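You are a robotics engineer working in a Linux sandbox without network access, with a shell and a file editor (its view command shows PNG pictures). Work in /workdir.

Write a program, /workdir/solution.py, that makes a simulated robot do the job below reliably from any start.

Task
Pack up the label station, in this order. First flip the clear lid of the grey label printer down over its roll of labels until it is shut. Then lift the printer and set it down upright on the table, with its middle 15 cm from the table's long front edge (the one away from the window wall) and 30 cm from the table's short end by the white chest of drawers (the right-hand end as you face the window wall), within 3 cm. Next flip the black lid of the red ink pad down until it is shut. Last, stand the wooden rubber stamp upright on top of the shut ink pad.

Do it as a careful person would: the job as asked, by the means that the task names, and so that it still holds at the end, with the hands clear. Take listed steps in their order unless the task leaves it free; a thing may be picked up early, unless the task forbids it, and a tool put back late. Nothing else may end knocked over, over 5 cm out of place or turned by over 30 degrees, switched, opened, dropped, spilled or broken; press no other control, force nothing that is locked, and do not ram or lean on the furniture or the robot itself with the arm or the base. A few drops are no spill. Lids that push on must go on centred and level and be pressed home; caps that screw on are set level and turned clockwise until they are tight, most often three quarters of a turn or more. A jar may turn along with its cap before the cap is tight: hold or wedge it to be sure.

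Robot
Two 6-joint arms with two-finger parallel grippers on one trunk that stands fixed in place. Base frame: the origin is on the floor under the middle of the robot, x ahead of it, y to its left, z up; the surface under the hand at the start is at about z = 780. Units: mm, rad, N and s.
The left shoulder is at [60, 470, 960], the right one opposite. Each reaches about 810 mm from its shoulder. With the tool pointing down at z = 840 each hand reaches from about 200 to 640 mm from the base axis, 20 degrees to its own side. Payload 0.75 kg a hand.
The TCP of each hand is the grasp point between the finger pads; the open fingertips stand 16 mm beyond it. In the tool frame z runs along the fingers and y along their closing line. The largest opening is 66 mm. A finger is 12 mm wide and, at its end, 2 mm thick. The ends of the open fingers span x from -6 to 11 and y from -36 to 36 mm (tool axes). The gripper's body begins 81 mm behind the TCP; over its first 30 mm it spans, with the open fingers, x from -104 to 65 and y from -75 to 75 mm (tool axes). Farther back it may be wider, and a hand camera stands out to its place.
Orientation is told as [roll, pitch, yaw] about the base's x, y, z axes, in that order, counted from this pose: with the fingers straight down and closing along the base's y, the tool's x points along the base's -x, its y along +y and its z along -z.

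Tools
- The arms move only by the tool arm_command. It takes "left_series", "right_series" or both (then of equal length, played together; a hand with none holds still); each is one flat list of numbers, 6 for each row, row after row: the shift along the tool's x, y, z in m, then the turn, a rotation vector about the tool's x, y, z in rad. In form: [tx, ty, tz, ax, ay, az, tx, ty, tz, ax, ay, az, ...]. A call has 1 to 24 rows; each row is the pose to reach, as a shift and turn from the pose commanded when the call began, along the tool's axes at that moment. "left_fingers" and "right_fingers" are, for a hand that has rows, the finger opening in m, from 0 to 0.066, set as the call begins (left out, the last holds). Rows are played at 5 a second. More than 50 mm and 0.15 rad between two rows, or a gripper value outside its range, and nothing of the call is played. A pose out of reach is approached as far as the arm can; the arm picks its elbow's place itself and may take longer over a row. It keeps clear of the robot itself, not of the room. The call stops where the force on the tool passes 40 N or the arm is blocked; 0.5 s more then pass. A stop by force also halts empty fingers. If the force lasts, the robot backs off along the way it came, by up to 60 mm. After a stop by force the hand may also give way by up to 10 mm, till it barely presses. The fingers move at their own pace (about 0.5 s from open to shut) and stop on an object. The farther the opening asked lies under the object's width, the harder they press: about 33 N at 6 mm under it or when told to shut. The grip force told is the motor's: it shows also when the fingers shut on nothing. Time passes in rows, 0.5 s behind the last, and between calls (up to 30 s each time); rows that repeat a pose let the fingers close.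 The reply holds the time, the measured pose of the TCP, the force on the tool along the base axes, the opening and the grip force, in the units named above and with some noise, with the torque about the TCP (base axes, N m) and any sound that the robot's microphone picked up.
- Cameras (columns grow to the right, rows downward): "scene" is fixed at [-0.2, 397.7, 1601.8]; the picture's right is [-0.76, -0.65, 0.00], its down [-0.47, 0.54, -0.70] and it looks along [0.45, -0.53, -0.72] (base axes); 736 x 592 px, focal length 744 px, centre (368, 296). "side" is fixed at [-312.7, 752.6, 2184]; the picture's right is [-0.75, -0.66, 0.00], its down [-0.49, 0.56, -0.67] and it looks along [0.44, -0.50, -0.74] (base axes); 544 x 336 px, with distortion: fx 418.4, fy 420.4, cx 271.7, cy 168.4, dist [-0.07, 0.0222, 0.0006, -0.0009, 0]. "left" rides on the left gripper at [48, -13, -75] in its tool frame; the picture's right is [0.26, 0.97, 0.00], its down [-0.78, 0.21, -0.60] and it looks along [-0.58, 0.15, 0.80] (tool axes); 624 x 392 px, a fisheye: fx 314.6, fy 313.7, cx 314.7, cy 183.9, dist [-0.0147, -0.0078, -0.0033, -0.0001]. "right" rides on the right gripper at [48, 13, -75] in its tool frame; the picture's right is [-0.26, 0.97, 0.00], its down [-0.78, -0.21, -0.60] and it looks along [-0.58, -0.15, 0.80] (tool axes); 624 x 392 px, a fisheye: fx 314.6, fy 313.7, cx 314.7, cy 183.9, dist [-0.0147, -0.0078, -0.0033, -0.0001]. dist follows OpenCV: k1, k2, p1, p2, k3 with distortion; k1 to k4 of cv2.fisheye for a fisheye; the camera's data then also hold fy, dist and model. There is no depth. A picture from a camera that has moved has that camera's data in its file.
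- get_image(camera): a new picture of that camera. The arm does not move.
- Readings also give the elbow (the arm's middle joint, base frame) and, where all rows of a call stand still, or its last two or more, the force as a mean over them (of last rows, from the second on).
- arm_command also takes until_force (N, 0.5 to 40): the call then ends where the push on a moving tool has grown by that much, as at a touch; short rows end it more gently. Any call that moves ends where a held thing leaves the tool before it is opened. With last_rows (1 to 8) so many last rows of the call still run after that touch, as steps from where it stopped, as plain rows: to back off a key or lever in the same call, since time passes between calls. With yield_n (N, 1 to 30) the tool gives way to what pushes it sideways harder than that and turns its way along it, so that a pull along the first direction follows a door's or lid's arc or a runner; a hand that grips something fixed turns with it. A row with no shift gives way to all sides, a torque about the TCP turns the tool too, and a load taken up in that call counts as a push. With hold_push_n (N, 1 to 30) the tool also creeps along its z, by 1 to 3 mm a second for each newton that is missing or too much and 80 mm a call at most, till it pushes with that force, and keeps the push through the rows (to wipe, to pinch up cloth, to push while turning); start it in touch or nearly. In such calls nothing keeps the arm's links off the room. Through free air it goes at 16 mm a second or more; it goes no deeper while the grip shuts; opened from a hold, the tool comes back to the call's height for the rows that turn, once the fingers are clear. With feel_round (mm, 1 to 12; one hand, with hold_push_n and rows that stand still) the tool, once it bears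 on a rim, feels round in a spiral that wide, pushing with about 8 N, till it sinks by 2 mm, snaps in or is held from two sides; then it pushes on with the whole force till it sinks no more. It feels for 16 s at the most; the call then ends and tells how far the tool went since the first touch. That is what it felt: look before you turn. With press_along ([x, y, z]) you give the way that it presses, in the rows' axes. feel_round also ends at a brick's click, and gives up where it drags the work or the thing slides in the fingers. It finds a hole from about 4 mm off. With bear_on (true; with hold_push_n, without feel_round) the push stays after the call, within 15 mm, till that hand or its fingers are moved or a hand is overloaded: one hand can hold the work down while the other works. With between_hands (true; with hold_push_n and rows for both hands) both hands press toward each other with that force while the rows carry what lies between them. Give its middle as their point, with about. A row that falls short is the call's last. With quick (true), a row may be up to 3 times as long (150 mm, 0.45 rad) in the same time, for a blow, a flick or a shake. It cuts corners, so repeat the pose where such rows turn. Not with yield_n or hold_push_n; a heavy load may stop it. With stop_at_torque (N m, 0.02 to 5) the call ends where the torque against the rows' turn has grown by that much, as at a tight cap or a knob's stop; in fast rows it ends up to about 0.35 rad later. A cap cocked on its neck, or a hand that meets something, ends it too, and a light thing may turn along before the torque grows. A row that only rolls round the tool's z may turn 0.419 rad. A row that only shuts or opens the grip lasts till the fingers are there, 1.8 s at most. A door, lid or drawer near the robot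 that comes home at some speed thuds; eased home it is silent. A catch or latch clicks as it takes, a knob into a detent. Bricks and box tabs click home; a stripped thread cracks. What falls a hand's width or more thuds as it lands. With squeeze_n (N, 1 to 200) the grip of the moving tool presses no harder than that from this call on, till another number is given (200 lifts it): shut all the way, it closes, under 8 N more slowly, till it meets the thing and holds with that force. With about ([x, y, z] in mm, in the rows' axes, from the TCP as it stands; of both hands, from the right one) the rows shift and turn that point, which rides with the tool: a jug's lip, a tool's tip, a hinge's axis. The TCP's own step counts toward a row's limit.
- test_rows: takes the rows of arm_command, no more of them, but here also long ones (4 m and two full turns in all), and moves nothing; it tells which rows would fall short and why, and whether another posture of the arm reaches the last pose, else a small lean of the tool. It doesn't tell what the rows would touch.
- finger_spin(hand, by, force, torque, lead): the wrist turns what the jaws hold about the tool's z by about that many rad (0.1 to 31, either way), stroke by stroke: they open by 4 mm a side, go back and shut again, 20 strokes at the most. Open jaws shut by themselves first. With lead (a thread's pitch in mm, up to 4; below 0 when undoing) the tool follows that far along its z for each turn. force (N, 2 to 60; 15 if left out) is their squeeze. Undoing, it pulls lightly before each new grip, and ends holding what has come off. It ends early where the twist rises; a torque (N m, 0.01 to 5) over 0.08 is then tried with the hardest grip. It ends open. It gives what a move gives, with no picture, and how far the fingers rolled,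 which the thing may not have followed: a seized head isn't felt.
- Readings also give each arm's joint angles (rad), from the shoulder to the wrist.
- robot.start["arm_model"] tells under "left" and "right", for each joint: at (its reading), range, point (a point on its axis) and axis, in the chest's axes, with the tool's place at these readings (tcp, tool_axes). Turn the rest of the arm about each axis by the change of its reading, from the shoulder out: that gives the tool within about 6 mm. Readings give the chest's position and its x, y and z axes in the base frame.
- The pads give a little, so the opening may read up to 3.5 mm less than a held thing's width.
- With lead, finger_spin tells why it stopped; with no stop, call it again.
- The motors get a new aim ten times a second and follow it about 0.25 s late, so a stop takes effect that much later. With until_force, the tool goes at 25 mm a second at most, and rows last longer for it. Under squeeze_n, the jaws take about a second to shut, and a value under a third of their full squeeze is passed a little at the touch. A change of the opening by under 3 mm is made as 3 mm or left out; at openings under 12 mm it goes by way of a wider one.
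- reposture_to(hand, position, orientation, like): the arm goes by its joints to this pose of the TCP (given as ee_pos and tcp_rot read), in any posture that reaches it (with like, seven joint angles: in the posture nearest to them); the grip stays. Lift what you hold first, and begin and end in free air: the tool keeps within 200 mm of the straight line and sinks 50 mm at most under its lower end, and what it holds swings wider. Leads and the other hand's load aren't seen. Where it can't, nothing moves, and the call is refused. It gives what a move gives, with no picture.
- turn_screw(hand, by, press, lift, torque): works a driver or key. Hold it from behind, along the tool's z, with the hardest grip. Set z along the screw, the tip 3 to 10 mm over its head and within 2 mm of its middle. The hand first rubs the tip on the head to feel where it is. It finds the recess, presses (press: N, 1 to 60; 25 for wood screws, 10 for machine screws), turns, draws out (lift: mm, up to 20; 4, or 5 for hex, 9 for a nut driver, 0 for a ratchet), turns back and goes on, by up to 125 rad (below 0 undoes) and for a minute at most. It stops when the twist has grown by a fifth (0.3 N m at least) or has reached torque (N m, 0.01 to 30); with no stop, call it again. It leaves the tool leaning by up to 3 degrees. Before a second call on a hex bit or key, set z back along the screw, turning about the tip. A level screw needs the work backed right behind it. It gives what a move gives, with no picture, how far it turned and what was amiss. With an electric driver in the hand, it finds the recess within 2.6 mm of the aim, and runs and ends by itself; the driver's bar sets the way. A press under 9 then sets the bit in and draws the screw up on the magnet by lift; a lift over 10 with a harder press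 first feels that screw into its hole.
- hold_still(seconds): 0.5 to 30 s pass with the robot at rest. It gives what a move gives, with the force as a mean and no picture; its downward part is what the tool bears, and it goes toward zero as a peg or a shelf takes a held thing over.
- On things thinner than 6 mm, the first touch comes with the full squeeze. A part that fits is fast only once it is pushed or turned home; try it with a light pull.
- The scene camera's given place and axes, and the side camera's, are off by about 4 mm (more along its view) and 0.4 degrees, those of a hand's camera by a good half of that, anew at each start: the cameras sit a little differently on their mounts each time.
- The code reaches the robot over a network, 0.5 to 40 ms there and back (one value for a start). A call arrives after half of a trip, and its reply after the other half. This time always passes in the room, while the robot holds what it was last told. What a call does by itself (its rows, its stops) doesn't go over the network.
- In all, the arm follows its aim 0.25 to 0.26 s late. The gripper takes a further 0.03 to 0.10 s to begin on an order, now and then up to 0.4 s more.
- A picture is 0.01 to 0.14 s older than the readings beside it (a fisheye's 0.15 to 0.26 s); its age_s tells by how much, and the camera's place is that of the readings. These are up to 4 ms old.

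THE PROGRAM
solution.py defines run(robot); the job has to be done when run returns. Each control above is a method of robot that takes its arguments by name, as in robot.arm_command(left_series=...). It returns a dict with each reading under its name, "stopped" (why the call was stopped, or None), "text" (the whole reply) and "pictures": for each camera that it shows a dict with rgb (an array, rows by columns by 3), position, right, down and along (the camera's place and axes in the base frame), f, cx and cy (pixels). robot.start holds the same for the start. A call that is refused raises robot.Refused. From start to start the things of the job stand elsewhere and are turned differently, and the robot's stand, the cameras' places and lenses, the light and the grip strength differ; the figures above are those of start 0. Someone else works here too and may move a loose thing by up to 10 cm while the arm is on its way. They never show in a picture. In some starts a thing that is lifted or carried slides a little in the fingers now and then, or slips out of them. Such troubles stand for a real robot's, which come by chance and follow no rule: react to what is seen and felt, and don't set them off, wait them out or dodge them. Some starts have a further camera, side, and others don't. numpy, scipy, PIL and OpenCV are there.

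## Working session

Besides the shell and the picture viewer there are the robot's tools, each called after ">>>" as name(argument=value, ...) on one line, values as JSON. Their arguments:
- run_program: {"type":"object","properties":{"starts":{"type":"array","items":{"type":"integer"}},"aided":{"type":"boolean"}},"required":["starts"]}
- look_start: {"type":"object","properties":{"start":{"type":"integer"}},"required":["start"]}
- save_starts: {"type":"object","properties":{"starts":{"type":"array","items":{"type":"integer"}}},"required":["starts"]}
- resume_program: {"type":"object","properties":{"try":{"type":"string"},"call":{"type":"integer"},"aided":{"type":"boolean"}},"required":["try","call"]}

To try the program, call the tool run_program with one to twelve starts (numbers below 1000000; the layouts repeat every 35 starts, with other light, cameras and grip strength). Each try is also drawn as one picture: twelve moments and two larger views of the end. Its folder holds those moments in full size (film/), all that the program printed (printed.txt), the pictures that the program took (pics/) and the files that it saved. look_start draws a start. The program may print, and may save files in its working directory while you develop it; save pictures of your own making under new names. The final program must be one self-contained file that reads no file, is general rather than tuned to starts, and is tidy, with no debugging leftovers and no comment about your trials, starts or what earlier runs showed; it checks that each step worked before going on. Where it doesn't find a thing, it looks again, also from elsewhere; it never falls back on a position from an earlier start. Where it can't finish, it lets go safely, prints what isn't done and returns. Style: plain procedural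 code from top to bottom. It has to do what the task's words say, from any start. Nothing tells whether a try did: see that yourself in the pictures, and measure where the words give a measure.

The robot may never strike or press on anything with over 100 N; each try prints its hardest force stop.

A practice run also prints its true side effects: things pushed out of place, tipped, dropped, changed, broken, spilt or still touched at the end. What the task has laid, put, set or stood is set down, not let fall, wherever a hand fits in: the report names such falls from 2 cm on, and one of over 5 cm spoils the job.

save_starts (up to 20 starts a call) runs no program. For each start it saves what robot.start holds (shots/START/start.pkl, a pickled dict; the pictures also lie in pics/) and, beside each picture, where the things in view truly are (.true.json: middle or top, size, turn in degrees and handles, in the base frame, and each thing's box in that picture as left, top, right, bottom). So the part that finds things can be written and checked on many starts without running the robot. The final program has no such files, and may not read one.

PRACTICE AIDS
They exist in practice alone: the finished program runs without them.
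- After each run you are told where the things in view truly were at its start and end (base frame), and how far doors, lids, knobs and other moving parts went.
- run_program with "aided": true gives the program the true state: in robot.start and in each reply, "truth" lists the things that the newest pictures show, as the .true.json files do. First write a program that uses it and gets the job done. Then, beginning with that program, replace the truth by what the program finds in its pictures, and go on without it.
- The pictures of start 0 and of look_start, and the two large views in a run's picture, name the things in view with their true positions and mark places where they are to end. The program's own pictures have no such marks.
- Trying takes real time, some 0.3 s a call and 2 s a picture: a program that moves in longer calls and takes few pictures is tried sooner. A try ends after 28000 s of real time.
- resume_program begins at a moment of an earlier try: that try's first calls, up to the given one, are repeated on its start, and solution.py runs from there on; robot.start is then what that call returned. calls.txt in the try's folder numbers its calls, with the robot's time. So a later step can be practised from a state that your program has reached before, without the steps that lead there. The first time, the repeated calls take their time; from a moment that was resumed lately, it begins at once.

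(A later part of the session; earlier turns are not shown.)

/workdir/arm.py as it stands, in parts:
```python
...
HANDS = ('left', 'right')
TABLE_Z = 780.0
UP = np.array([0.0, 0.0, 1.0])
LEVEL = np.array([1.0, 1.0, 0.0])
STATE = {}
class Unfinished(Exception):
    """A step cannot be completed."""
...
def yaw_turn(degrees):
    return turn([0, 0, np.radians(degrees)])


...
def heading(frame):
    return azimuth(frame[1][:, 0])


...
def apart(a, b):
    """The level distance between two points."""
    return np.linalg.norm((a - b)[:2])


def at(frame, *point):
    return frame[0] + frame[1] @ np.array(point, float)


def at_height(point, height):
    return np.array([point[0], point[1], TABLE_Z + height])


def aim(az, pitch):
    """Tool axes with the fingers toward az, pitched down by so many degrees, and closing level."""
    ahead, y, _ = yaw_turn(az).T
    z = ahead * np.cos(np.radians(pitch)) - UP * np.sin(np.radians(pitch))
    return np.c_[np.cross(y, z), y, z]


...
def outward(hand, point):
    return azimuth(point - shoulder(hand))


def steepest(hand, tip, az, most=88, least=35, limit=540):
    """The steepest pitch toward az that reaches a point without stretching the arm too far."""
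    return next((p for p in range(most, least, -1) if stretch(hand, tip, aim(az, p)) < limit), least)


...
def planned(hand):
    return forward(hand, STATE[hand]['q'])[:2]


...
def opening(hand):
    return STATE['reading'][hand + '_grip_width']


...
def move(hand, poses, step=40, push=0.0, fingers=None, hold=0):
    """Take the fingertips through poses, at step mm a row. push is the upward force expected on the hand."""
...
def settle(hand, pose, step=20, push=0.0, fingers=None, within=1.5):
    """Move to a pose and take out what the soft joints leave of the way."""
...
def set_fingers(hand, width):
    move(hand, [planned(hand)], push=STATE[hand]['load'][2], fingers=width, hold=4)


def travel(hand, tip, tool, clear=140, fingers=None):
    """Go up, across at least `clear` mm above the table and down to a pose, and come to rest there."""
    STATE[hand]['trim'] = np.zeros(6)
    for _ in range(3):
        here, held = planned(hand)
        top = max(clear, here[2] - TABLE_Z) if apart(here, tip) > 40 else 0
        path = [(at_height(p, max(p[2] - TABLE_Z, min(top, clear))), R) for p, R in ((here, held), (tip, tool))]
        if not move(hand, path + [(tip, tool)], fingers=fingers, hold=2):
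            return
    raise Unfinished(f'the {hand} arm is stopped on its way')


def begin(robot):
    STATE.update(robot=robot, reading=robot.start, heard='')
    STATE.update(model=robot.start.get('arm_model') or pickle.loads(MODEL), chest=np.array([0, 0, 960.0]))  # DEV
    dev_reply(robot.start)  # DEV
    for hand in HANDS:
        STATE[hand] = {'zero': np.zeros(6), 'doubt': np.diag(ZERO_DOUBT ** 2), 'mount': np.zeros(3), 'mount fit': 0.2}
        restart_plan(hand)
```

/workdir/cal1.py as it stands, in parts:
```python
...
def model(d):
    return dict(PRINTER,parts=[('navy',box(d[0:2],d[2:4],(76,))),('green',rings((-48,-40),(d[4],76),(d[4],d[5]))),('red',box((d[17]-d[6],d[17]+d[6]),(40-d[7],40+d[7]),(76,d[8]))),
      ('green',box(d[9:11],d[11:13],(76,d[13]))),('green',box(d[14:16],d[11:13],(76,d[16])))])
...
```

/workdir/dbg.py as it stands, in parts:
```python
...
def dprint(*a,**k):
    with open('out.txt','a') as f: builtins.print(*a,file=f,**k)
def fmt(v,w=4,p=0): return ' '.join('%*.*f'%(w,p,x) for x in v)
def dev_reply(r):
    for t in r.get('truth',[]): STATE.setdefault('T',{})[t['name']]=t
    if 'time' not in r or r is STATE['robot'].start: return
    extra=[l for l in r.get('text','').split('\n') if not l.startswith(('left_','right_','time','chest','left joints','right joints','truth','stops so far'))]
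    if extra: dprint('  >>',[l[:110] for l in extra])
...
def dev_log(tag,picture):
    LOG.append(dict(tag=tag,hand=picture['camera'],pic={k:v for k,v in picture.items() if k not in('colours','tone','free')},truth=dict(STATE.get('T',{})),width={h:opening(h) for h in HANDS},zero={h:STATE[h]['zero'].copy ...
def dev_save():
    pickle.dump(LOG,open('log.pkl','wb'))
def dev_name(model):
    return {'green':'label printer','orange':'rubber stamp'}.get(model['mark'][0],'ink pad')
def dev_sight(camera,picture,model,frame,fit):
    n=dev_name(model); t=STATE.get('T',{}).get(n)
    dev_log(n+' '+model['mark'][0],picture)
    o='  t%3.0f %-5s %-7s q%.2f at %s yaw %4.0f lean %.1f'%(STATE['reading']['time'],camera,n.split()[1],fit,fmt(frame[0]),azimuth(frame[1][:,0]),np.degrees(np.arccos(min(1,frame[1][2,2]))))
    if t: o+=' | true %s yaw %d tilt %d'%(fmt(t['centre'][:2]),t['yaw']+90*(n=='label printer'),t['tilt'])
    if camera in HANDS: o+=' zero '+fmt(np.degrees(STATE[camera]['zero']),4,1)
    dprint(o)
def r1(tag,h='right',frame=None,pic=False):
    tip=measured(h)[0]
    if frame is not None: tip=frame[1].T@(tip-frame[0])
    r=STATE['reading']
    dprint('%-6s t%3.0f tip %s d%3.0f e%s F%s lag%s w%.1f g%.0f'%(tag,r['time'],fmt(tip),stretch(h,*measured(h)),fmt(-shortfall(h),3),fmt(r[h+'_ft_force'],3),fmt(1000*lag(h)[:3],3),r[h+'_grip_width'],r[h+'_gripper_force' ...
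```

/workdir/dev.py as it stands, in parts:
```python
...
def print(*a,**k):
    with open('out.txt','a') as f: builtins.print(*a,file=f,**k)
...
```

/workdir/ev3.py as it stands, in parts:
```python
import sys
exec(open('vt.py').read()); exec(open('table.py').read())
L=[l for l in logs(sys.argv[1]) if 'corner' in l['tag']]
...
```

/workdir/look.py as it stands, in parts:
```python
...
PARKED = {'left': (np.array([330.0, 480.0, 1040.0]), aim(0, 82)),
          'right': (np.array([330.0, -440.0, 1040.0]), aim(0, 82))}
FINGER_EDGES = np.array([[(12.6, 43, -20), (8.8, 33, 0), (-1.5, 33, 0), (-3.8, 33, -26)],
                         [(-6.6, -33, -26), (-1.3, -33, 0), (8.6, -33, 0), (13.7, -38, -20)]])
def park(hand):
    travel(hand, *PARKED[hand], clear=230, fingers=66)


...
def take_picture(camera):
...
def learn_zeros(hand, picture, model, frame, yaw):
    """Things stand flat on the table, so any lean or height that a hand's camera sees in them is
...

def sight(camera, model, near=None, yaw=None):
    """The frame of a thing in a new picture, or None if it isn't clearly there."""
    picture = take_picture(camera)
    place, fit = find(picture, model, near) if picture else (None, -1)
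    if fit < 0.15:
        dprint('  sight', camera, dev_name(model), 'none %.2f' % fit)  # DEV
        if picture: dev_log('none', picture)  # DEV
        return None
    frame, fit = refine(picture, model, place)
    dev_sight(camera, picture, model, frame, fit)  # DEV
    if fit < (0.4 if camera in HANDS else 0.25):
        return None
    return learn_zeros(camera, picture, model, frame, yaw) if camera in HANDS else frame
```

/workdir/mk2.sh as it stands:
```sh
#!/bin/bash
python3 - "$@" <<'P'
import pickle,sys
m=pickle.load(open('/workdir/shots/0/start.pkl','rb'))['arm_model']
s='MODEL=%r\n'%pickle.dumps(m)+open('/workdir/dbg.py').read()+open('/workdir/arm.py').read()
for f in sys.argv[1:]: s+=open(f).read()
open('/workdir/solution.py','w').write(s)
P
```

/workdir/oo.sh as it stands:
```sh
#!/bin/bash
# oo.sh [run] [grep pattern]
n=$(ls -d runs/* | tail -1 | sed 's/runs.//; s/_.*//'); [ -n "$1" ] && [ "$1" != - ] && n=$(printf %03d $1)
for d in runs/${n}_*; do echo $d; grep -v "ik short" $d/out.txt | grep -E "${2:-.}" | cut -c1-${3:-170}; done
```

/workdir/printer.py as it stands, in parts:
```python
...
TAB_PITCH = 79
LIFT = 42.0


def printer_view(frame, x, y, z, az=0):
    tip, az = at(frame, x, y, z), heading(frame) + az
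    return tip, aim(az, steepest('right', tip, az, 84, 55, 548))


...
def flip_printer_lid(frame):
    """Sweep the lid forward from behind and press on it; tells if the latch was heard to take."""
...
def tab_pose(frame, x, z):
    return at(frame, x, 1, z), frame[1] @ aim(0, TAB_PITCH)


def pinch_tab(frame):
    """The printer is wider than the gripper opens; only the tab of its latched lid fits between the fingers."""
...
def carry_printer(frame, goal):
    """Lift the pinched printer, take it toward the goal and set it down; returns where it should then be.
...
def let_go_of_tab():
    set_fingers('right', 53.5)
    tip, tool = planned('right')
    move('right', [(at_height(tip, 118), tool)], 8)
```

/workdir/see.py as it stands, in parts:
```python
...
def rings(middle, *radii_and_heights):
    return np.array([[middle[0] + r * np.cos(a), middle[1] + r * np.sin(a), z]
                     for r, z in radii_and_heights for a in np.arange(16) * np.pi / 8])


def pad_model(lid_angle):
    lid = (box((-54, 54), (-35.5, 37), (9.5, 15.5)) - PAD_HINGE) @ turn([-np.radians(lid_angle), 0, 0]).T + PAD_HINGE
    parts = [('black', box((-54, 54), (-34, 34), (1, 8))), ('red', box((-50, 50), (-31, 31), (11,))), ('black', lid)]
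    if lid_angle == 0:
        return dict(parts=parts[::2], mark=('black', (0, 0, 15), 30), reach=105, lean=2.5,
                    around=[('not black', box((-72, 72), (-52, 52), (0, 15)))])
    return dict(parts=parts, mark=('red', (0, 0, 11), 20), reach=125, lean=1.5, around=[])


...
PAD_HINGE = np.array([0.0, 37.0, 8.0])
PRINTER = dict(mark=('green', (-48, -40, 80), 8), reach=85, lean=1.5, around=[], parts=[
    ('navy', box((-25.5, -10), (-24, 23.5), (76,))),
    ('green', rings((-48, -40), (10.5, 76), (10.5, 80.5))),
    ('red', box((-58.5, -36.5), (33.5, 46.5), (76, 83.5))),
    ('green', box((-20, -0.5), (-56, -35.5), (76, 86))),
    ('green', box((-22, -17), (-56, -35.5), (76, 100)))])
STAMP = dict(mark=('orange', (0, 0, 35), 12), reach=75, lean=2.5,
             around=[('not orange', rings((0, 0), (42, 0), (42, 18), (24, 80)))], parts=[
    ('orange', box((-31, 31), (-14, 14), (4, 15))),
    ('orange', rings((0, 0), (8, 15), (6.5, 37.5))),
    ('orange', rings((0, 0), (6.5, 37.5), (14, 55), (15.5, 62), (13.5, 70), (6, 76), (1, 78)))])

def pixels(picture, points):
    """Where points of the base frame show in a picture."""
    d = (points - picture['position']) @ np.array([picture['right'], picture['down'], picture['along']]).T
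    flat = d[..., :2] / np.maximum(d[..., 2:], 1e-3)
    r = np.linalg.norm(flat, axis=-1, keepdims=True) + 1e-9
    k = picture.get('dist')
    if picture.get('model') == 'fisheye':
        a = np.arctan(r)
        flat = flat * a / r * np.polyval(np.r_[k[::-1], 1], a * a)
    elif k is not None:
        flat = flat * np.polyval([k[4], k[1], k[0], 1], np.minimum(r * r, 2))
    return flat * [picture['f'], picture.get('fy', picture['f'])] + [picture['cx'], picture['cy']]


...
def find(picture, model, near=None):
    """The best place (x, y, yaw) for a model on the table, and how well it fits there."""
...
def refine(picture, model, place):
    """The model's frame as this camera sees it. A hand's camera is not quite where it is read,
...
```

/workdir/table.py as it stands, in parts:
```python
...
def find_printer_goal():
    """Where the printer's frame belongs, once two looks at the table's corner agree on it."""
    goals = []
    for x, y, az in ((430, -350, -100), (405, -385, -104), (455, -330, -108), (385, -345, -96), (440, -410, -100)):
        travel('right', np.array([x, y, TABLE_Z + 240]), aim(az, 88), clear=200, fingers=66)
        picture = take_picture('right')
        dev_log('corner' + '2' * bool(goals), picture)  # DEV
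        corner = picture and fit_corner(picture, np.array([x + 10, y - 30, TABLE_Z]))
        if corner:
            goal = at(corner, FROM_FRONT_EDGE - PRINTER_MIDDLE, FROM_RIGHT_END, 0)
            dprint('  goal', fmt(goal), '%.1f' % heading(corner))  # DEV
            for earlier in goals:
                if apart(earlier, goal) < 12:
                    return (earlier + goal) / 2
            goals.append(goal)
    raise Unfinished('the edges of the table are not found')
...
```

```bash
cd /workdir && python3 - <<'P'
s=open('look.py').read()
a=s.index('def sight(')
s=s[:a]+'''def sight(camera, model, near=None, yaw=None):
    """The frame of a thing in a new picture, or None if it isn't clearly there.
    yaw is its heading as a fixed camera saw it, if that is how it was found."""
    picture = take_picture(camera)
    place, fit = find(picture, model, near) if picture else (None, -1)
    if fit < 0.15:
        dprint('  sight', camera, dev_name(model), 'none %.2f' % fit)  # DEV
        if picture: dev_log('none', picture)  # DEV
        return None
    frame, fit = refine(picture, model, place)
    dev_sight(camera, picture, model, frame, fit)  # DEV
    if fit < (0.4 if camera in HANDS else 0.25):
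        return None
    if camera not in HANDS:
        return frame
    unmoved = yaw is not None and apart(frame[0], near[0]) < 45 and abs((heading(frame) - yaw + 180) % 360 - 180) < 12
    return learn_zeros(camera, picture, model, frame, yaw if unmoved else None)


def view_of(hand, point, back, height):
    """A pose a little short of a point, as seen from the shoulder, from which the hand's camera shows it."""
    az = outward(hand, point)
    tip = at_height(point - back * yaw_turn(az)[:, 0], height)
    return tip, aim(az, steepest(hand, tip, az, 84))


def guesses(hand, model, last):
    """Places to try for a thing, each with its heading if a fixed camera saw it: where it last was, what the
    fixed cameras show, also with the arms out of their way, and what the hand sees on a tour over the table."""
    yield last, None
    for arms_aside in (False, True):
        if arms_aside:
            park('left')
            park('right')
        for camera in STATE['fixed cameras']:
            frame = sight(camera, model)
            yield frame, frame and heading(frame)
    for x, y in TOUR[hand]:
        travel(hand, *view_of(hand, np.array([x, y, TABLE_Z]), 110, 240), fingers=66)
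        yield sight(hand, model), None


def look_at(hand, model, viewpoint, last=None):
    """Bring a hand's camera to a thing until it is seen where it is expected."""
    for frame, yaw in guesses(hand, model, last):
        for _ in range(4):
            if frame is None:
                break
            travel(hand, *viewpoint(frame), fingers=66)
            expected, frame, yaw = frame, sight(hand, model, frame, yaw), None
            if frame and apart(frame[0], expected[0]) < 12:
                return frame
    raise Unfinished(f'the {model["name"]} is not found')
'''
s=s.replace("""FINGER_EDGES = np""","""TOUR = {'left': [(x, y) for x, y in ((330, 380), (480, 330), (330, 200), (480, 150), (400, 20))],
        'right': [(x, y) for x, y in ((420, -140), (400, -10), (420, -290))]}
FINGER_EDGES = np""",1)
s=s.replace("[(x, y) for x, y in ((330, 380), (480, 330), (330, 200), (480, 150), (400, 20))]","((330, 380), (480, 330), (330, 200), (480, 150), (400, 20))").replace("[(x, y) for x, y in ((420, -140), (400, -10), (420, -290))]","((420, -140), (400, -10), (420, -290))")
s=s.replace("travel(hand, *PARKED[hand], clear=230, fingers=66)","travel(hand, *PARKED[hand], fingers=66)")
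open('look.py','w').write(s)

s=open('see.py').read()
s=s.replace("return dict(parts=parts[::2],","return dict(name='shut ink pad', parts=parts[::2],").replace("return dict(parts=parts, mark","return dict(name='open ink pad', parts=parts, mark")
s=s.replace("PRINTER = dict(mark","PRINTER = dict(name='label printer', mark").replace("STAMP = dict(mark","STAMP = dict(name='rubber stamp', mark")
s=s.replace('''

def pixels(''','''OPEN_PAD, SHUT_PAD = pad_model(100), pad_model(0)
PAD_HEIGHT = 15.0
STAMP_ON_PAD = dict(STAMP, name='stamp on the ink pad', mark=('orange', (0, 0, 35 + PAD_HEIGHT), 12),
                    around=[('black', rings((0, 0), (34, PAD_HEIGHT)))],
                    parts=[(colour, corners + PAD_HEIGHT * UP) for colour, corners in STAMP['parts']])


def pixels(''',1)
open('see.py','w').write(s)

s=open('arm.py').read()
a=s.index('def travel'); b=s.index('def begin')
s=s[:a]+'''def travel(hand, tip, tool, fingers=None):
    """Go up, across above everything that stands on the work area and down to a pose, and come to rest there."""
    STATE[hand]['trim'] = np.zeros(6)
    for _ in range(3):
        here, held = planned(hand)
        top = STATE['clear height'] if apart(here, tip) > 60 else 0
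        path = [(at_height(p, max(p[2] - TABLE_Z, top)), R) for p, R in ((here, held), (tip, tool))]
        if not move(hand, path + [(tip, tool)], fingers=fingers, hold=2):
            return
    raise Unfinished(f'the {hand} arm is stopped on its way')


'''+s[b:]
s=s.replace("    dev_reply(robot.start)  # DEV\n","    STATE['fixed cameras'] = [camera for camera in ('scene', 'side') if camera in robot.start['pictures']]\n    STATE['clear height'] = 220\n    dev_reply(robot.start)  # DEV\n")
open('arm.py','w').write(s)
s=open('table.py').read()
s=s.replace("aim(az, 88), clear=200, fingers","aim(az, 88), fingers")
open('table.py','w').write(s)

s=open('printer.py').read()
s=s.replace("LIFT = 42.0\n","LIFT = 42.0\nMOST_ROLL = 21\n")
s+='''

def shut_printer_lid(frame=None):
    for _ in range(3):
        frame = look_at('right', PRINTER, lambda f: printer_view(f, -60, 0, 175), frame)
        frame = look_at('right', PRINTER, lambda f: printer_view(f, -65, -55, 165, 55), frame)
        if flip_printer_lid(frame):
            STATE['clear height'] = 150
            return frame
    raise Unfinished("the printer's lid does not latch")


def move_printer(frame):
    goal = find_printer_goal()
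    lifted = False
    for _ in range(10):
        frame = look_at('right', PRINTER, lambda f: tab_pose(f, -22, 125), frame)
        if lifted and apart(frame[0], goal) < 10:
            dprint('placed', fmt(frame[0] - goal))  # DEV
            return
        if pinch_tab(frame):
            frame, lifted = carry_printer(frame, goal), True
        let_go_of_tab()
    raise Unfinished('the printer does not get to its place')
'''
open('printer.py','w').write(s)
P
cat > pad.py <<'P'


# ---------------------------------------------------------------- the ink pad and the stamp
# The pad's frame has y running toward the hinge of its lid.

KNOB_HEIGHT = 62.0


def pad_view(frame):
    return view_of('left', frame[0], 35, 150)


def stamp_view(frame):
    return view_of('left', frame[0], 25, 135)


def flip_pad_lid(frame):
    """Come down behind the lid with shut fingers and push it over."""
    path = [at(frame, 0, y, z) for y, z in ((86, 115), (86, 62), (30, 62), (15, 58), (0, 48), (-10, 35))]
    az = outward('left', frame[0])
    tool = aim(az, min(steepest('left', point, az) for point in path))
    travel('left', path[0], tool, fingers=0)
    move('left', [(point, tool) for point in path[1:]], step=10)
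    r1('pushed', 'left', frame)  # DEV
    move('left', [(at_height(planned('left')[0], 115), tool)])


def shut_pad_lid():
    frame = None
    for _ in range(3):
        frame = look_at('left', OPEN_PAD, pad_view, frame)
        flip_pad_lid(frame)
        travel('left', *pad_view(frame), fingers=66)
        if not sight('left', OPEN_PAD, frame):
            return look_at('left', SHUT_PAD, pad_view, frame)
    raise Unfinished("the ink pad's lid does not shut")


def knob_pose(point, pitch, lift):
    """The hand's pose around the knob of a stamp that stands so many mm above a point on the table."""
    tool = aim(outward('left', point), pitch)
    return at_height(point, KNOB_HEIGHT + lift) + tool @ [-3.6, 0, 13], tool


def pinch_knob(point, pitch):
    settle('left', knob_pose(point, pitch, 40), fingers=66, within=3)
    settle('left', knob_pose(point, pitch, 0), 8, within=2)
    set_fingers('left', 0)
    r1('knob', 'left', (point, np.eye(3)))  # DEV
    return 24 < opening('left') < 34


def carry_stamp(start, pad, pitch):
    """Take the pinched stamp low over the table to the pad and lower it onto the lid."""
    way = (pad[0] - start) * LEVEL
    near = start + way * max(0, 1 - 125 / np.linalg.norm(way))
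    over = PAD_HEIGHT + 15
    path = [knob_pose(start, pitch, 14), knob_pose(near, pitch, 14), knob_pose(near, pitch, over), knob_pose(pad[0], pitch, over)]
    if move('left', path, step=12, hold=2):
        return False
    r1('over', 'left', pad); dev_log('held', take_picture('left'))  # DEV
    settle('left', knob_pose(pad[0], pitch, PAD_HEIGHT + 8), 4, within=2)
    move('left', [knob_pose(pad[0], pitch, PAD_HEIGHT - 5)], 2, hold=1)
    r1('set', 'left', pad)  # DEV
    return True


def let_go_of_knob():
    set_fingers('left', 66)
    tip, tool = planned('left')
    move('left', [(at_height(tip, 130), tool)], 12)


def stand_stamp_on_pad(pad):
    stamp = None
    for _ in range(5):
        stamp = look_at('left', STAMP, stamp_view, stamp)
        pitch = min(steepest('left', at_height(p, KNOB_HEIGHT + 15), outward('left', p)) for p in (stamp[0], pad[0]))
        dprint('pitch', pitch)  # DEV
        placed = pinch_knob(stamp[0], pitch) and carry_stamp(stamp[0], pad, pitch)
        let_go_of_knob()
        if placed:
            travel('left', *pad_view(pad), fingers=66)
            seen = sight('left', STAMP_ON_PAD, pad)
            if seen and apart(seen[0], pad[0]) < 22:
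                return
        pad = look_at('left', SHUT_PAD, pad_view, pad)
    raise Unfinished('the stamp does not get onto the ink pad')
P
cat > main.py <<'P'


# ---------------------------------------------------------------- the job

def run(robot):
    begin(robot)
    to_do = ["shut the printer's lid", 'put the printer in its place', "shut the ink pad's lid", 'stand the stamp on the ink pad']
    try:
        park('left')
        printer = shut_printer_lid()
        to_do.pop(0)
        move_printer(printer)
        to_do.pop(0)
        park('right')
        pad = shut_pad_lid()
        to_do.pop(0)
        stand_stamp_on_pad(pad)
        to_do.pop(0)
        park('left')
        print('The label station is packed up.')
    except (Unfinished, robot.Refused) as reason:
        print(f'Stopped because {reason}. Not done: {"; ".join(to_do)}.')
    dprint('END', to_do); dev_save()  # DEV
P
echo './mk2.sh see.py look.py table.py printer.py pad.py ${1:-main.py} && python3 -c "import solution"' > b.sh; chmod +x b.sh; ./b.sh
```

```text
(no output)
```

>>> run_program(starts=[2,9,40], aided=true)

```text
start 2: the program ran to its end; ended at 142 s after 95 calls; force stops 0; side effects: none; picture: runs/039_start2/film.png
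truly, at the start (base frame, mm): printer lid middle [559.0, -88.0, 890.0], turned to 105.0 degrees (shut 0.0, open 105.0); label printer middle [411.0, -88.0, 820.0], turned -90.0 degrees; sorting table top [656.0, 308.0, 780.0], turned -90.0 degrees; ink pad lid middle [363.0, 214.0, 822.0], turned to 100.3 degrees (shut 0.0, open 178.0); rubber stamp middle [272.0, 399.0, 819.0], turned -124.0 degrees; ink pad middle [323.0, 187.0, 787.0], turned -56.0 degrees; printer power switch middle [362.0, -48.0, 859.0], turned to -12.0 degrees (shut -12.0, open 12.0)
truly, at the end (base frame, mm): printer lid middle [421.0, -200.0, 868.0], turned to -0.0 degrees (shut 0.0, open 105.0); label printer middle [366.0, -199.0, 820.0], turned -90.0 degrees; sorting table top [656.0, 308.0, 780.0], turned -90.0 degrees; ink pad lid middle [323.0, 187.0, 794.0], turned to -0.0 degrees (shut 0.0, open 178.0); rubber stamp middle [321.0, 179.0, 835.0], turned -153.0 degrees; ink pad middle [323.0, 187.0, 787.0], turned -56.0 degrees; printer lid latch middle [353.0, -244.0, 864.0], slid to -0.0 (shut 0.0, open 6.0); print key middle [318.0, -239.0, 858.0], slid to -0.0 (shut 0.0, open 3.0); printer power switch middle [318.0, -159.0, 859.0], turned to -12.0 degrees (shut -12.0, open 12.0); label roll middle [422.0, -197.0, 828.0], turned 180.0 degrees; mailing bag middle [647.0, 525.0, 795.0], turned -70.0 degrees; mailing bag middle [615.0, 291.0, 793.0], turned -164.0 degrees; delivery card middle [580.0, -210.0, 780.0], turned -90.0 degrees
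truly, parts that move: printer lid turns from 0 (shut) to 105 (open) degrees: 105 at the start, -0 to 105 on the way, -0 at the end; ink pad lid turns from 0 (shut) to 178 (open) degrees: 100.3 at the start, -0 to 100.3 on the way, -0 at the end; printer power switch turns from -12 (shut) to 12 (open) degrees: -12 at the start, -12 to -12 on the way, -12 at the end; print key slides from 0 (shut) to 3 (open) mm: -0 at the start, -0 to -0 on the way, -0 at the end; printer lid latch slides from 0 (shut) to 6 (open) mm: -0 at the start, -0 to 1.8 on the way, -0 at the end; parcel scale tare button slides from 0 (shut) to 2 (open) mm: -0 at the start, -0 to -0 on the way, -0 at the end; clear key slides from 0 (shut) to 3 (open) mm: -0 at the start, -0 to -0 on the way, -0 at the end; booking dial turns from -45 (shut) to 45 (open) degrees: 45 at the start, 45 to 45 on the way, 45 at the end
The label station is packed up.

start 9: the program ran to its end; ended at 120 s after 74 calls; force stops 0; side effects: none; picture: runs/039_start9/film.png
truly, at the start (base frame, mm): printer lid middle [622.0, -184.0, 890.0], turned to 105.0 degrees (shut 0.0, open 105.0); label printer middle [474.0, -184.0, 820.0], turned -90.0 degrees; sorting table top [706.0, 308.0, 780.0], turned -90.0 degrees; ink pad lid middle [476.0, 109.0, 822.0], turned to 100.3 degrees (shut 0.0, open 178.0); rubber stamp middle [466.0, 355.0, 819.0], turned -162.0 degrees; ink pad middle [483.0, 61.0, 787.0], turned 8.0 degrees; printer power switch middle [425.0, -144.0, 859.0], turned to -12.0 degrees (shut -12.0, open 12.0); print key middle [426.0, -224.0, 858.0], slid to -0.0 (shut 0.0, open 3.0); printer lid latch middle [461.0, -229.0, 864.0], slid to -0.0 (shut 0.0, open 6.0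); label roll middle [518.0, -184.0, 828.0], turned 0.0 degrees
truly, at the end (base frame, mm): printer lid middle [477.0, -200.0, 868.0], turned to 0.3 degrees (shut 0.0, open 105.0); label printer middle [422.0, -200.0, 820.0], turned -90.0 degrees; sorting table top [706.0, 308.0, 780.0], turned -90.0 degrees; ink pad lid middle [483.0, 62.0, 794.0], turned to -0.0 degrees (shut 0.0, open 178.0); rubber stamp middle [487.0, 61.0, 835.0], turned 170.0 degrees; ink pad middle [483.0, 61.0, 787.0], turned 8.0 degrees; printer lid latch middle [409.0, -245.0, 864.0], slid to -0.0 (shut 0.0, open 6.0); print key middle [374.0, -240.0, 858.0], slid to -0.0 (shut 0.0, open 3.0); printer power switch middle [373.0, -160.0, 859.0], turned to -12.0 degrees (shut -12.0, open 12.0); label roll middle [483.0, -200.0, 828.0], turned -180.0 degrees
truly, parts that move: printer lid turns from 0 (shut) to 105 (open) degrees: 105 at the start, -0 to 105 on the way, 0.3 at the end; ink pad lid turns from 0 (shut) to 178 (open) degrees: 100.3 at the start, -0 to 100.3 on the way, -0 at the end; printer power switch turns from -12 (shut) to 12 (open) degrees: -12 at the start, -12 to -12 on the way, -12 at the end; print key slides from 0 (shut) to 3 (open) mm: -0 at the start, -0 to -0 on the way, -0 at the end; printer lid latch slides from 0 (shut) to 6 (open) mm: -0 at the start, -0 to 2.3 on the way, -0 at the end; parcel scale tare button slides from 0 (shut) to 2 (open) mm: -0 at the start, -0 to -0 on the way, -0 at the end; clear key slides from 0 (shut) to 3 (open) mm: -0 at the start, -0 to -0 on the way, -0 at the end
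The label station is packed up.

start 40: the program ran to its end; ended at 135 s after 89 calls; force stops 0; side effects: none; picture: runs/039_start40/film.png
truly, at the start (base frame, mm): printer lid middle [500.0, -8.0, 890.0], turned to 105.0 degrees (shut 0.0, open 105.0); label printer middle [352.0, -8.0, 820.0], turned -90.0 degrees; sorting table top [656.0, 307.0, 780.0], turned -90.0 degrees; ink pad lid middle [253.0, 227.0, 822.0], turned to 100.3 degrees (shut 0.0, open 178.0); rubber stamp middle [286.0, 300.0, 819.0], turned -102.0 degrees; ink pad middle [276.0, 185.0, 787.0], turned 28.0 degrees; printer power switch middle [303.0, 32.0, 859.0], turned to -12.0 degrees (shut -12.0, open 12.0); label roll middle [396.0, -8.0, 828.0], turned 0.0 degrees; printer lid latch middle [339.0, -53.0, 864.0], slid to -0.0 (shut 0.0, open 6.0); print key middle [304.0, -48.0, 858.0], slid to -0.0 (shut 0.0, open 3.0); mailing bag middle [615.0, 291.0, 793.0], turned -164.0 degrees
truly, at the end (base frame, mm): printer lid middle [431.0, -200.0, 868.0], turned to 0.3 degrees (shut 0.0, open 105.0); label printer middle [376.0, -200.0, 820.0], turned -90.0 degrees; sorting table top [656.0, 307.0, 780.0], turned -90.0 degrees; ink pad lid middle [276.0, 185.0, 794.0], turned to -0.0 degrees (shut 0.0, open 178.0); rubber stamp middle [277.0, 183.0, 835.0], turned -118.0 degrees; ink pad middle [276.0, 184.0, 787.0], turned 28.0 degrees; printer lid latch middle [364.0, -245.0, 864.0], slid to -0.0 (shut 0.0, open 6.0); print key middle [328.0, -240.0, 858.0], slid to -0.0 (shut 0.0, open 3.0); printer power switch middle [328.0, -160.0, 859.0], turned to -12.0 degrees (shut -12.0, open 12.0); label roll middle [437.0, -197.0, 828.0], turned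 180.0 degrees; mailing bag middle [647.0, 525.0, 795.0], turned -70.0 degrees; mailing bag middle [615.0, 291.0, 793.0], turned -164.0 degrees; delivery card middle [580.0, -210.0, 780.0], turned -90.0 degrees
truly, parts that move: printer lid turns from 0 (shut) to 105 (open) degrees: 105 at the start, -0 to 105 on the way, 0.3 at the end; ink pad lid turns from 0 (shut) to 178 (open) degrees: 100.3 at the start, -0 to 100.3 on the way, -0 at the end; printer power switch turns from -12 (shut) to 12 (open) degrees: -12 at the start, -12 to -12 on the way, -12 at the end; printer lid latch slides from 0 (shut) to 6 (open) mm: -0 at the start, -0 to 1 on the way, -0 at the end; print key slides from 0 (shut) to 3 (open) mm: -0 at the start, -0 to -0 on the way, -0 at the end; parcel scale tare button slides from 0 (shut) to 2 (open) mm: -0 at the start, -0 to -0 on the way, -0 at the end
The label station is packed up.
```

```bash
cd /workdir && ./oo.sh - . 135 | grep -v -E "mount|^leg|heard"
```

```text
runs/039_start2
  t  3 scene printer q0.44 at  404  -92  780 yaw    1 lean 0.0 | true  411  -88 yaw 0 tilt 0
  t  8 right printer q0.87 at  385  -77  775 yaw   -5 lean 8.3 | true  411  -88 yaw 0 tilt 0 zero  0.0  0.0  0.0  0.0  0.0  0.0
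  t 10 right printer q0.87 at  414  -94  781 yaw    0 lean 2.6 | true  411  -88 yaw 0 tilt 0 zero  0.5  0.0  0.0 -6.0  0.2 -3.9
  t 14 right printer q0.81 at  419 -100  781 yaw    0 lean 0.8 | true  411  -88 yaw 0 tilt 0 zero  0.5  0.1  0.1 -7.1  0.4 -3.9
click0 t 23 tip   23  -36  105 d392 e  1  -1   4 F -1  -1   7 lag -0  -5  -4 w0.0 g26 
  goal  377 -213  780 -0.5
  goal  377 -214  780 -0.5
  t 36 right printer q0.79 at  419 -101  782 yaw    0 lean 2.0 | true  411  -88 yaw 0 tilt 0 zero  0.5  0.1  0.1 -7.4  0.4 -3.9
down   t 43 tip   -4   -2   89 d500 e -2  -3  -2 F  2   3   6 lag  1   2  -1 w58.0 g0 
shut   t 48 tip   -3    0   85 d499 e -2  -1   0 F  0   2   8 lag  5   0  -3 w49.1 g33 
hop r 515 way  -33  -76    0 of  -47 -108    0 roll 20
  t 67 right printer q0.77 at  384 -180  781 yaw    0 lean 0.6 | true  375 -164 yaw 0 tilt 0 zero  0.4  0.2  0.1 -7.8  0.3 -3.9
down   t 73 tip   -5   -2   90 d421 e -3  -3  -1 F  2   3   9 lag  1  -4  -3 w57.5 g0 
shut   t 78 tip   -4   -1   84 d420 e -2  -2  -1 F  2   4  12 lag  2  -3  -3 w49.4 g33 
hop r 436 way   -8  -33    0 of   -8  -33    0 roll 0
  t 93 right printer q0.80 at  375 -213  780 yaw    0 lean 1.0 | true  366 -199 yaw 0 tilt 0 zero  0.4  0.2  0.1 -7.9  0.1 -3.9
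placed   -2   -2    0
  t 96 scene pad     q0.84 at  315  180  780 yaw  -57 lean 0.0 | true  323  187 yaw -56 tilt 0
  t100 left  pad     q0.93 at  316  175  780 yaw  -53 lean 2.8 | true  323  187 yaw -56 tilt 0 zero  0.0  0.0  0.0  0.0  0.0  0.0
pushed t106 tip    5   -8   44 d386 e  4  -3   9 F  3  -2   7 lag -4 -14 -11 w0.0 g24 
  sight left ink pad none -1.00
  t111 left  pad     q0.83 at  320  182  778 yaw  123 lean 2.3 | true  323  187 yaw -56 tilt 0 zero  0.4 -0.0 -0.0 -1.9  0.7 -3.1
  t111 scene stamp   q0.82 at  266  392  780 yaw -119 lean 0.0 | true  272  399 yaw -124 tilt 0
  t114 left  stamp   q0.96 at  271  396  777 yaw -125 lean 2.7 | true  272  399 yaw -124 tilt 0 zero  0.4 -0.1 -0.1 -2.1  1.2 -3.0
pitch 88
knob   t122 tip    3   -1   48 d232 e -1   1  -1 F -3   0   7 lag  0 -15  -5 w28.3 g32 
over   t128 tip   -3   -3   78 d397 e  2   2  -1 F-10  11  -0 lag -2 -13  11 w28.1 g33 
set    t133 tip   -7   -2   66 d395 e  2  -2   7 F  4  -4  20 lag -1 -23 -16 w28.1 g32 
  t138 left  stamp   q0.81 at  322  177  780 yaw -151 lean 3.0 | true  321  179 yaw -153 tilt 0 zero -0.0 -0.2 -0.3 -2.4  1.6 -0.5
END []
runs/039_start40
  t  3 scene printer q0.72 at  348   -5  780 yaw    0 lean 0.0 | true  352   -8 yaw 0 tilt 0
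  t  8 right printer q0.87 at  347   14  784 yaw    1 lean 3.0 | true  352   -8 yaw 0 tilt 0 zero  0.0  0.0  0.0  0.0  0.0  0.0
  t 11 right printer q0.83 at  347   -2  782 yaw    1 lean 0.9 | true  352   -8 yaw 0 tilt 0 zero -0.1  0.2  0.1 -0.6  1.9 -0.1
click0 t 20 tip   24  -37  103 d407 e  2  -2   2 F  0   2   7 lag  1  -1  -0 w0.0 g24 
  goal  373 -200  780 -0.5
  goal  371 -202  780 -0.5
  t 34 right printer q0.76 at  346   -4  779 yaw    1 lean 1.1 | true  352   -8 yaw 0 tilt 0 zero -0.1  0.2  0.2 -0.9  2.2 -0.1
down   t 40 tip   -3   -2   90 d536 e -0  -3  -1 F -4  -7   2 lag  3   8   4 w57.9 g0 
shut   t 44 tip   -2   -1   86 d536 e -1  -2   1 F  2   4   8 lag  4   6   0 w49.5 g30 
hop r 544 way   15 -116    0 of   25 -194    0 roll 21
  t 64 right printer q0.76 at  357 -120  780 yaw    1 lean 0.4 | true  362 -121 yaw 0 tilt 0 zero -0.1  0.2  0.2 -1.1  2.5 -0.3
down   t 68 tip   -0    2   91 d449 e  2   1  -0 F  2   3   5 lag  5   3  -5 w57.6 g0 
shut   t 73 tip    1   -0   85 d447 e  2  -1   0 F  2   4  10 lag  2  -2   2 w49.5 g30 
hop r 458 way   15  -80    0 of   15  -80    0 roll 0
  t 90 right printer q0.78 at  369 -200  780 yaw    1 lean 0.6 | true  376 -200 yaw 0 tilt 0 zero -0.1  0.2  0.2 -1.0  2.7 -0.3
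placed   -2   -0    0
  t 93 scene pad     q0.52 at  274  186  780 yaw   25 lean 0.0 | true  276  185 yaw 28 tilt 0
  t 96 left  pad     q0.79 at  269  182  776 yaw   32 lean 3.8 | true  276  185 yaw 28 tilt 0 zero  0.0  0.0  0.0  0.0  0.0  0.0
pushed t102 tip    3  -14   43 d367 e  5  -2   8 F -8  12   2 lag -5 -10  -0 w0.0 g22 
  sight left ink pad none -1.00
  t107 left  pad     q0.81 at  275  190  782 yaw   27 lean 0.3 | true  276  185 yaw 28 tilt 0 zero  0.6 -0.2 -0.2 -2.7  0.3 -4.3
  t107 scene stamp   q0.86 at  286  303  780 yaw -104 lean 0.0 | true  286  300 yaw -102 tilt 0
  t110 left  stamp   q0.94 at  288  303  778 yaw -101 lean 1.6 | true  286  300 yaw -102 tilt 0 zero  0.6 -0.2 -0.2 -2.6  0.2 -4.3
pitch 88
knob   t118 tip    4   -1   50 d289 e  1   1   1 F  3   0  11 lag -1 -18  -6 w28.8 g30 
over   t122 tip    3   -3   78 d368 e  2   2  -1 F -8  12  -0 lag -3 -10   9 w28.8 g30 
set    t126 tip    2   -8   65 d364 e  3  -3   6 F  5  -5  24 lag -3 -25 -15 w28.2 g30 
  t131 left  stamp   q0.78 at  278  184  779 yaw -118 lean 2.3 | true  277  183 yaw -118 tilt 0 zero  0.8 -0.2 -0.2 -2.5  0.5 -5.5
END []
runs/039_start9
  t  4 scene printer q0.62 at  478 -182  780 yaw    1 lean 0.0 | true  474 -184 yaw 0 tilt 0
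  t  8 right printer q0.88 at  475 -176  780 yaw   -3 lean 2.5 | true  474 -184 yaw 0 tilt 0 zero  0.0  0.0  0.0  0.0  0.0  0.0
  t 12 right printer q0.81 at  474 -184  781 yaw    1 lean 1.0 | true  474 -184 yaw 0 tilt 0 zero  0.4 -0.1 -0.0 -1.2  1.2 -2.5
click0 t 21 tip   24  -37  106 d396 e  2  -2   5 F  0  -0   8 lag -2  -6  -5 w0.0 g26 
  goal  422 -199  780 -0.5
  goal  421 -200  780 0.0
  t 35 right printer q0.77 at  469 -181  781 yaw    1 lean 1.2 | true  474 -184 yaw 0 tilt 0 zero  0.4 -0.1 -0.0 -0.8  1.5 -2.5
down   t 41 tip   -4   -2   92 d478 e -2  -3   1 F  2   2   7 lag  2   3  -7 w58.0 g0 
shut   t 46 tip   -4    0   87 d476 e -2  -1   2 F -2  -1   7 lag  6  -4  -0 w49.3 g33 
hop r 499 way  -48  -14    0 of  -48  -14    0 roll 14
  t 64 right printer q0.75 at  416 -200  781 yaw    1 lean 1.2 | true  422 -200 yaw 0 tilt 0 zero  0.3 -0.0 -0.0 -1.0  1.7 -2.7
placed   -3   -3    0
  t 68 scene pad     q0.88 at  488   62  780 yaw    8 lean 0.0 | true  483   61 yaw 8 tilt 0
  t 72 left  pad     q0.62 at  482   66  772 yaw    7 lean 1.6 | true  483   61 yaw 8 tilt 0 zero  0.0  0.0  0.0  0.0  0.0  0.0
pushed t 78 tip    2  -13   47 d540 e  2  -3  12 F-14  14   2 lag -2 -12  12 w0.0 g26 
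  sight left ink pad none -1.00
  t 84 left  pad     q0.73 at  492   67  784 yaw    8 lean 0.3 | true  483   61 yaw 8 tilt 0 zero -0.2 -0.3 -0.2 -0.8 -0.8  0.6
  t 84 scene stamp   q0.26 at  471  397  780 yaw -100 lean 0.0 | true  466  355 yaw -162 tilt 0
  t 88 left  stamp   q0.90 at  474  359  774 yaw -162 lean 0.1 | true  466  355 yaw -162 tilt 0 zero -0.2 -0.2 -0.1 -0.9 -0.8  0.6
  t 89 left  stamp   q0.97 at  473  360  780 yaw -161 lean 1.5 | true  466  355 yaw -162 tilt 0 zero -0.2 -0.3 -0.3 -0.6 -0.7  0.6
pitch 73
knob   t 96 tip    6   -2   49 d377 e -1  -0  -2 F -1   1   7 lag -2  -9  -2 w27.3 g32 
over   t104 tip    7   -5   82 d546 e  2   1   2 F-16  16  -0 lag -5 -10   8 w27.3 g33 
set    t110 tip    5   -8   67 d543 e  1  -2   6 F  6  -7   8 lag  3 -10 -14 w27.3 g33 
  t116 left  stamp   q0.83 at  496   64  780 yaw  -10 lean 0.6 | true  487   61 yaw 170 tilt 0 zero -0.2 -0.3 -0.3 -0.5 -0.4  0.6
END []
```

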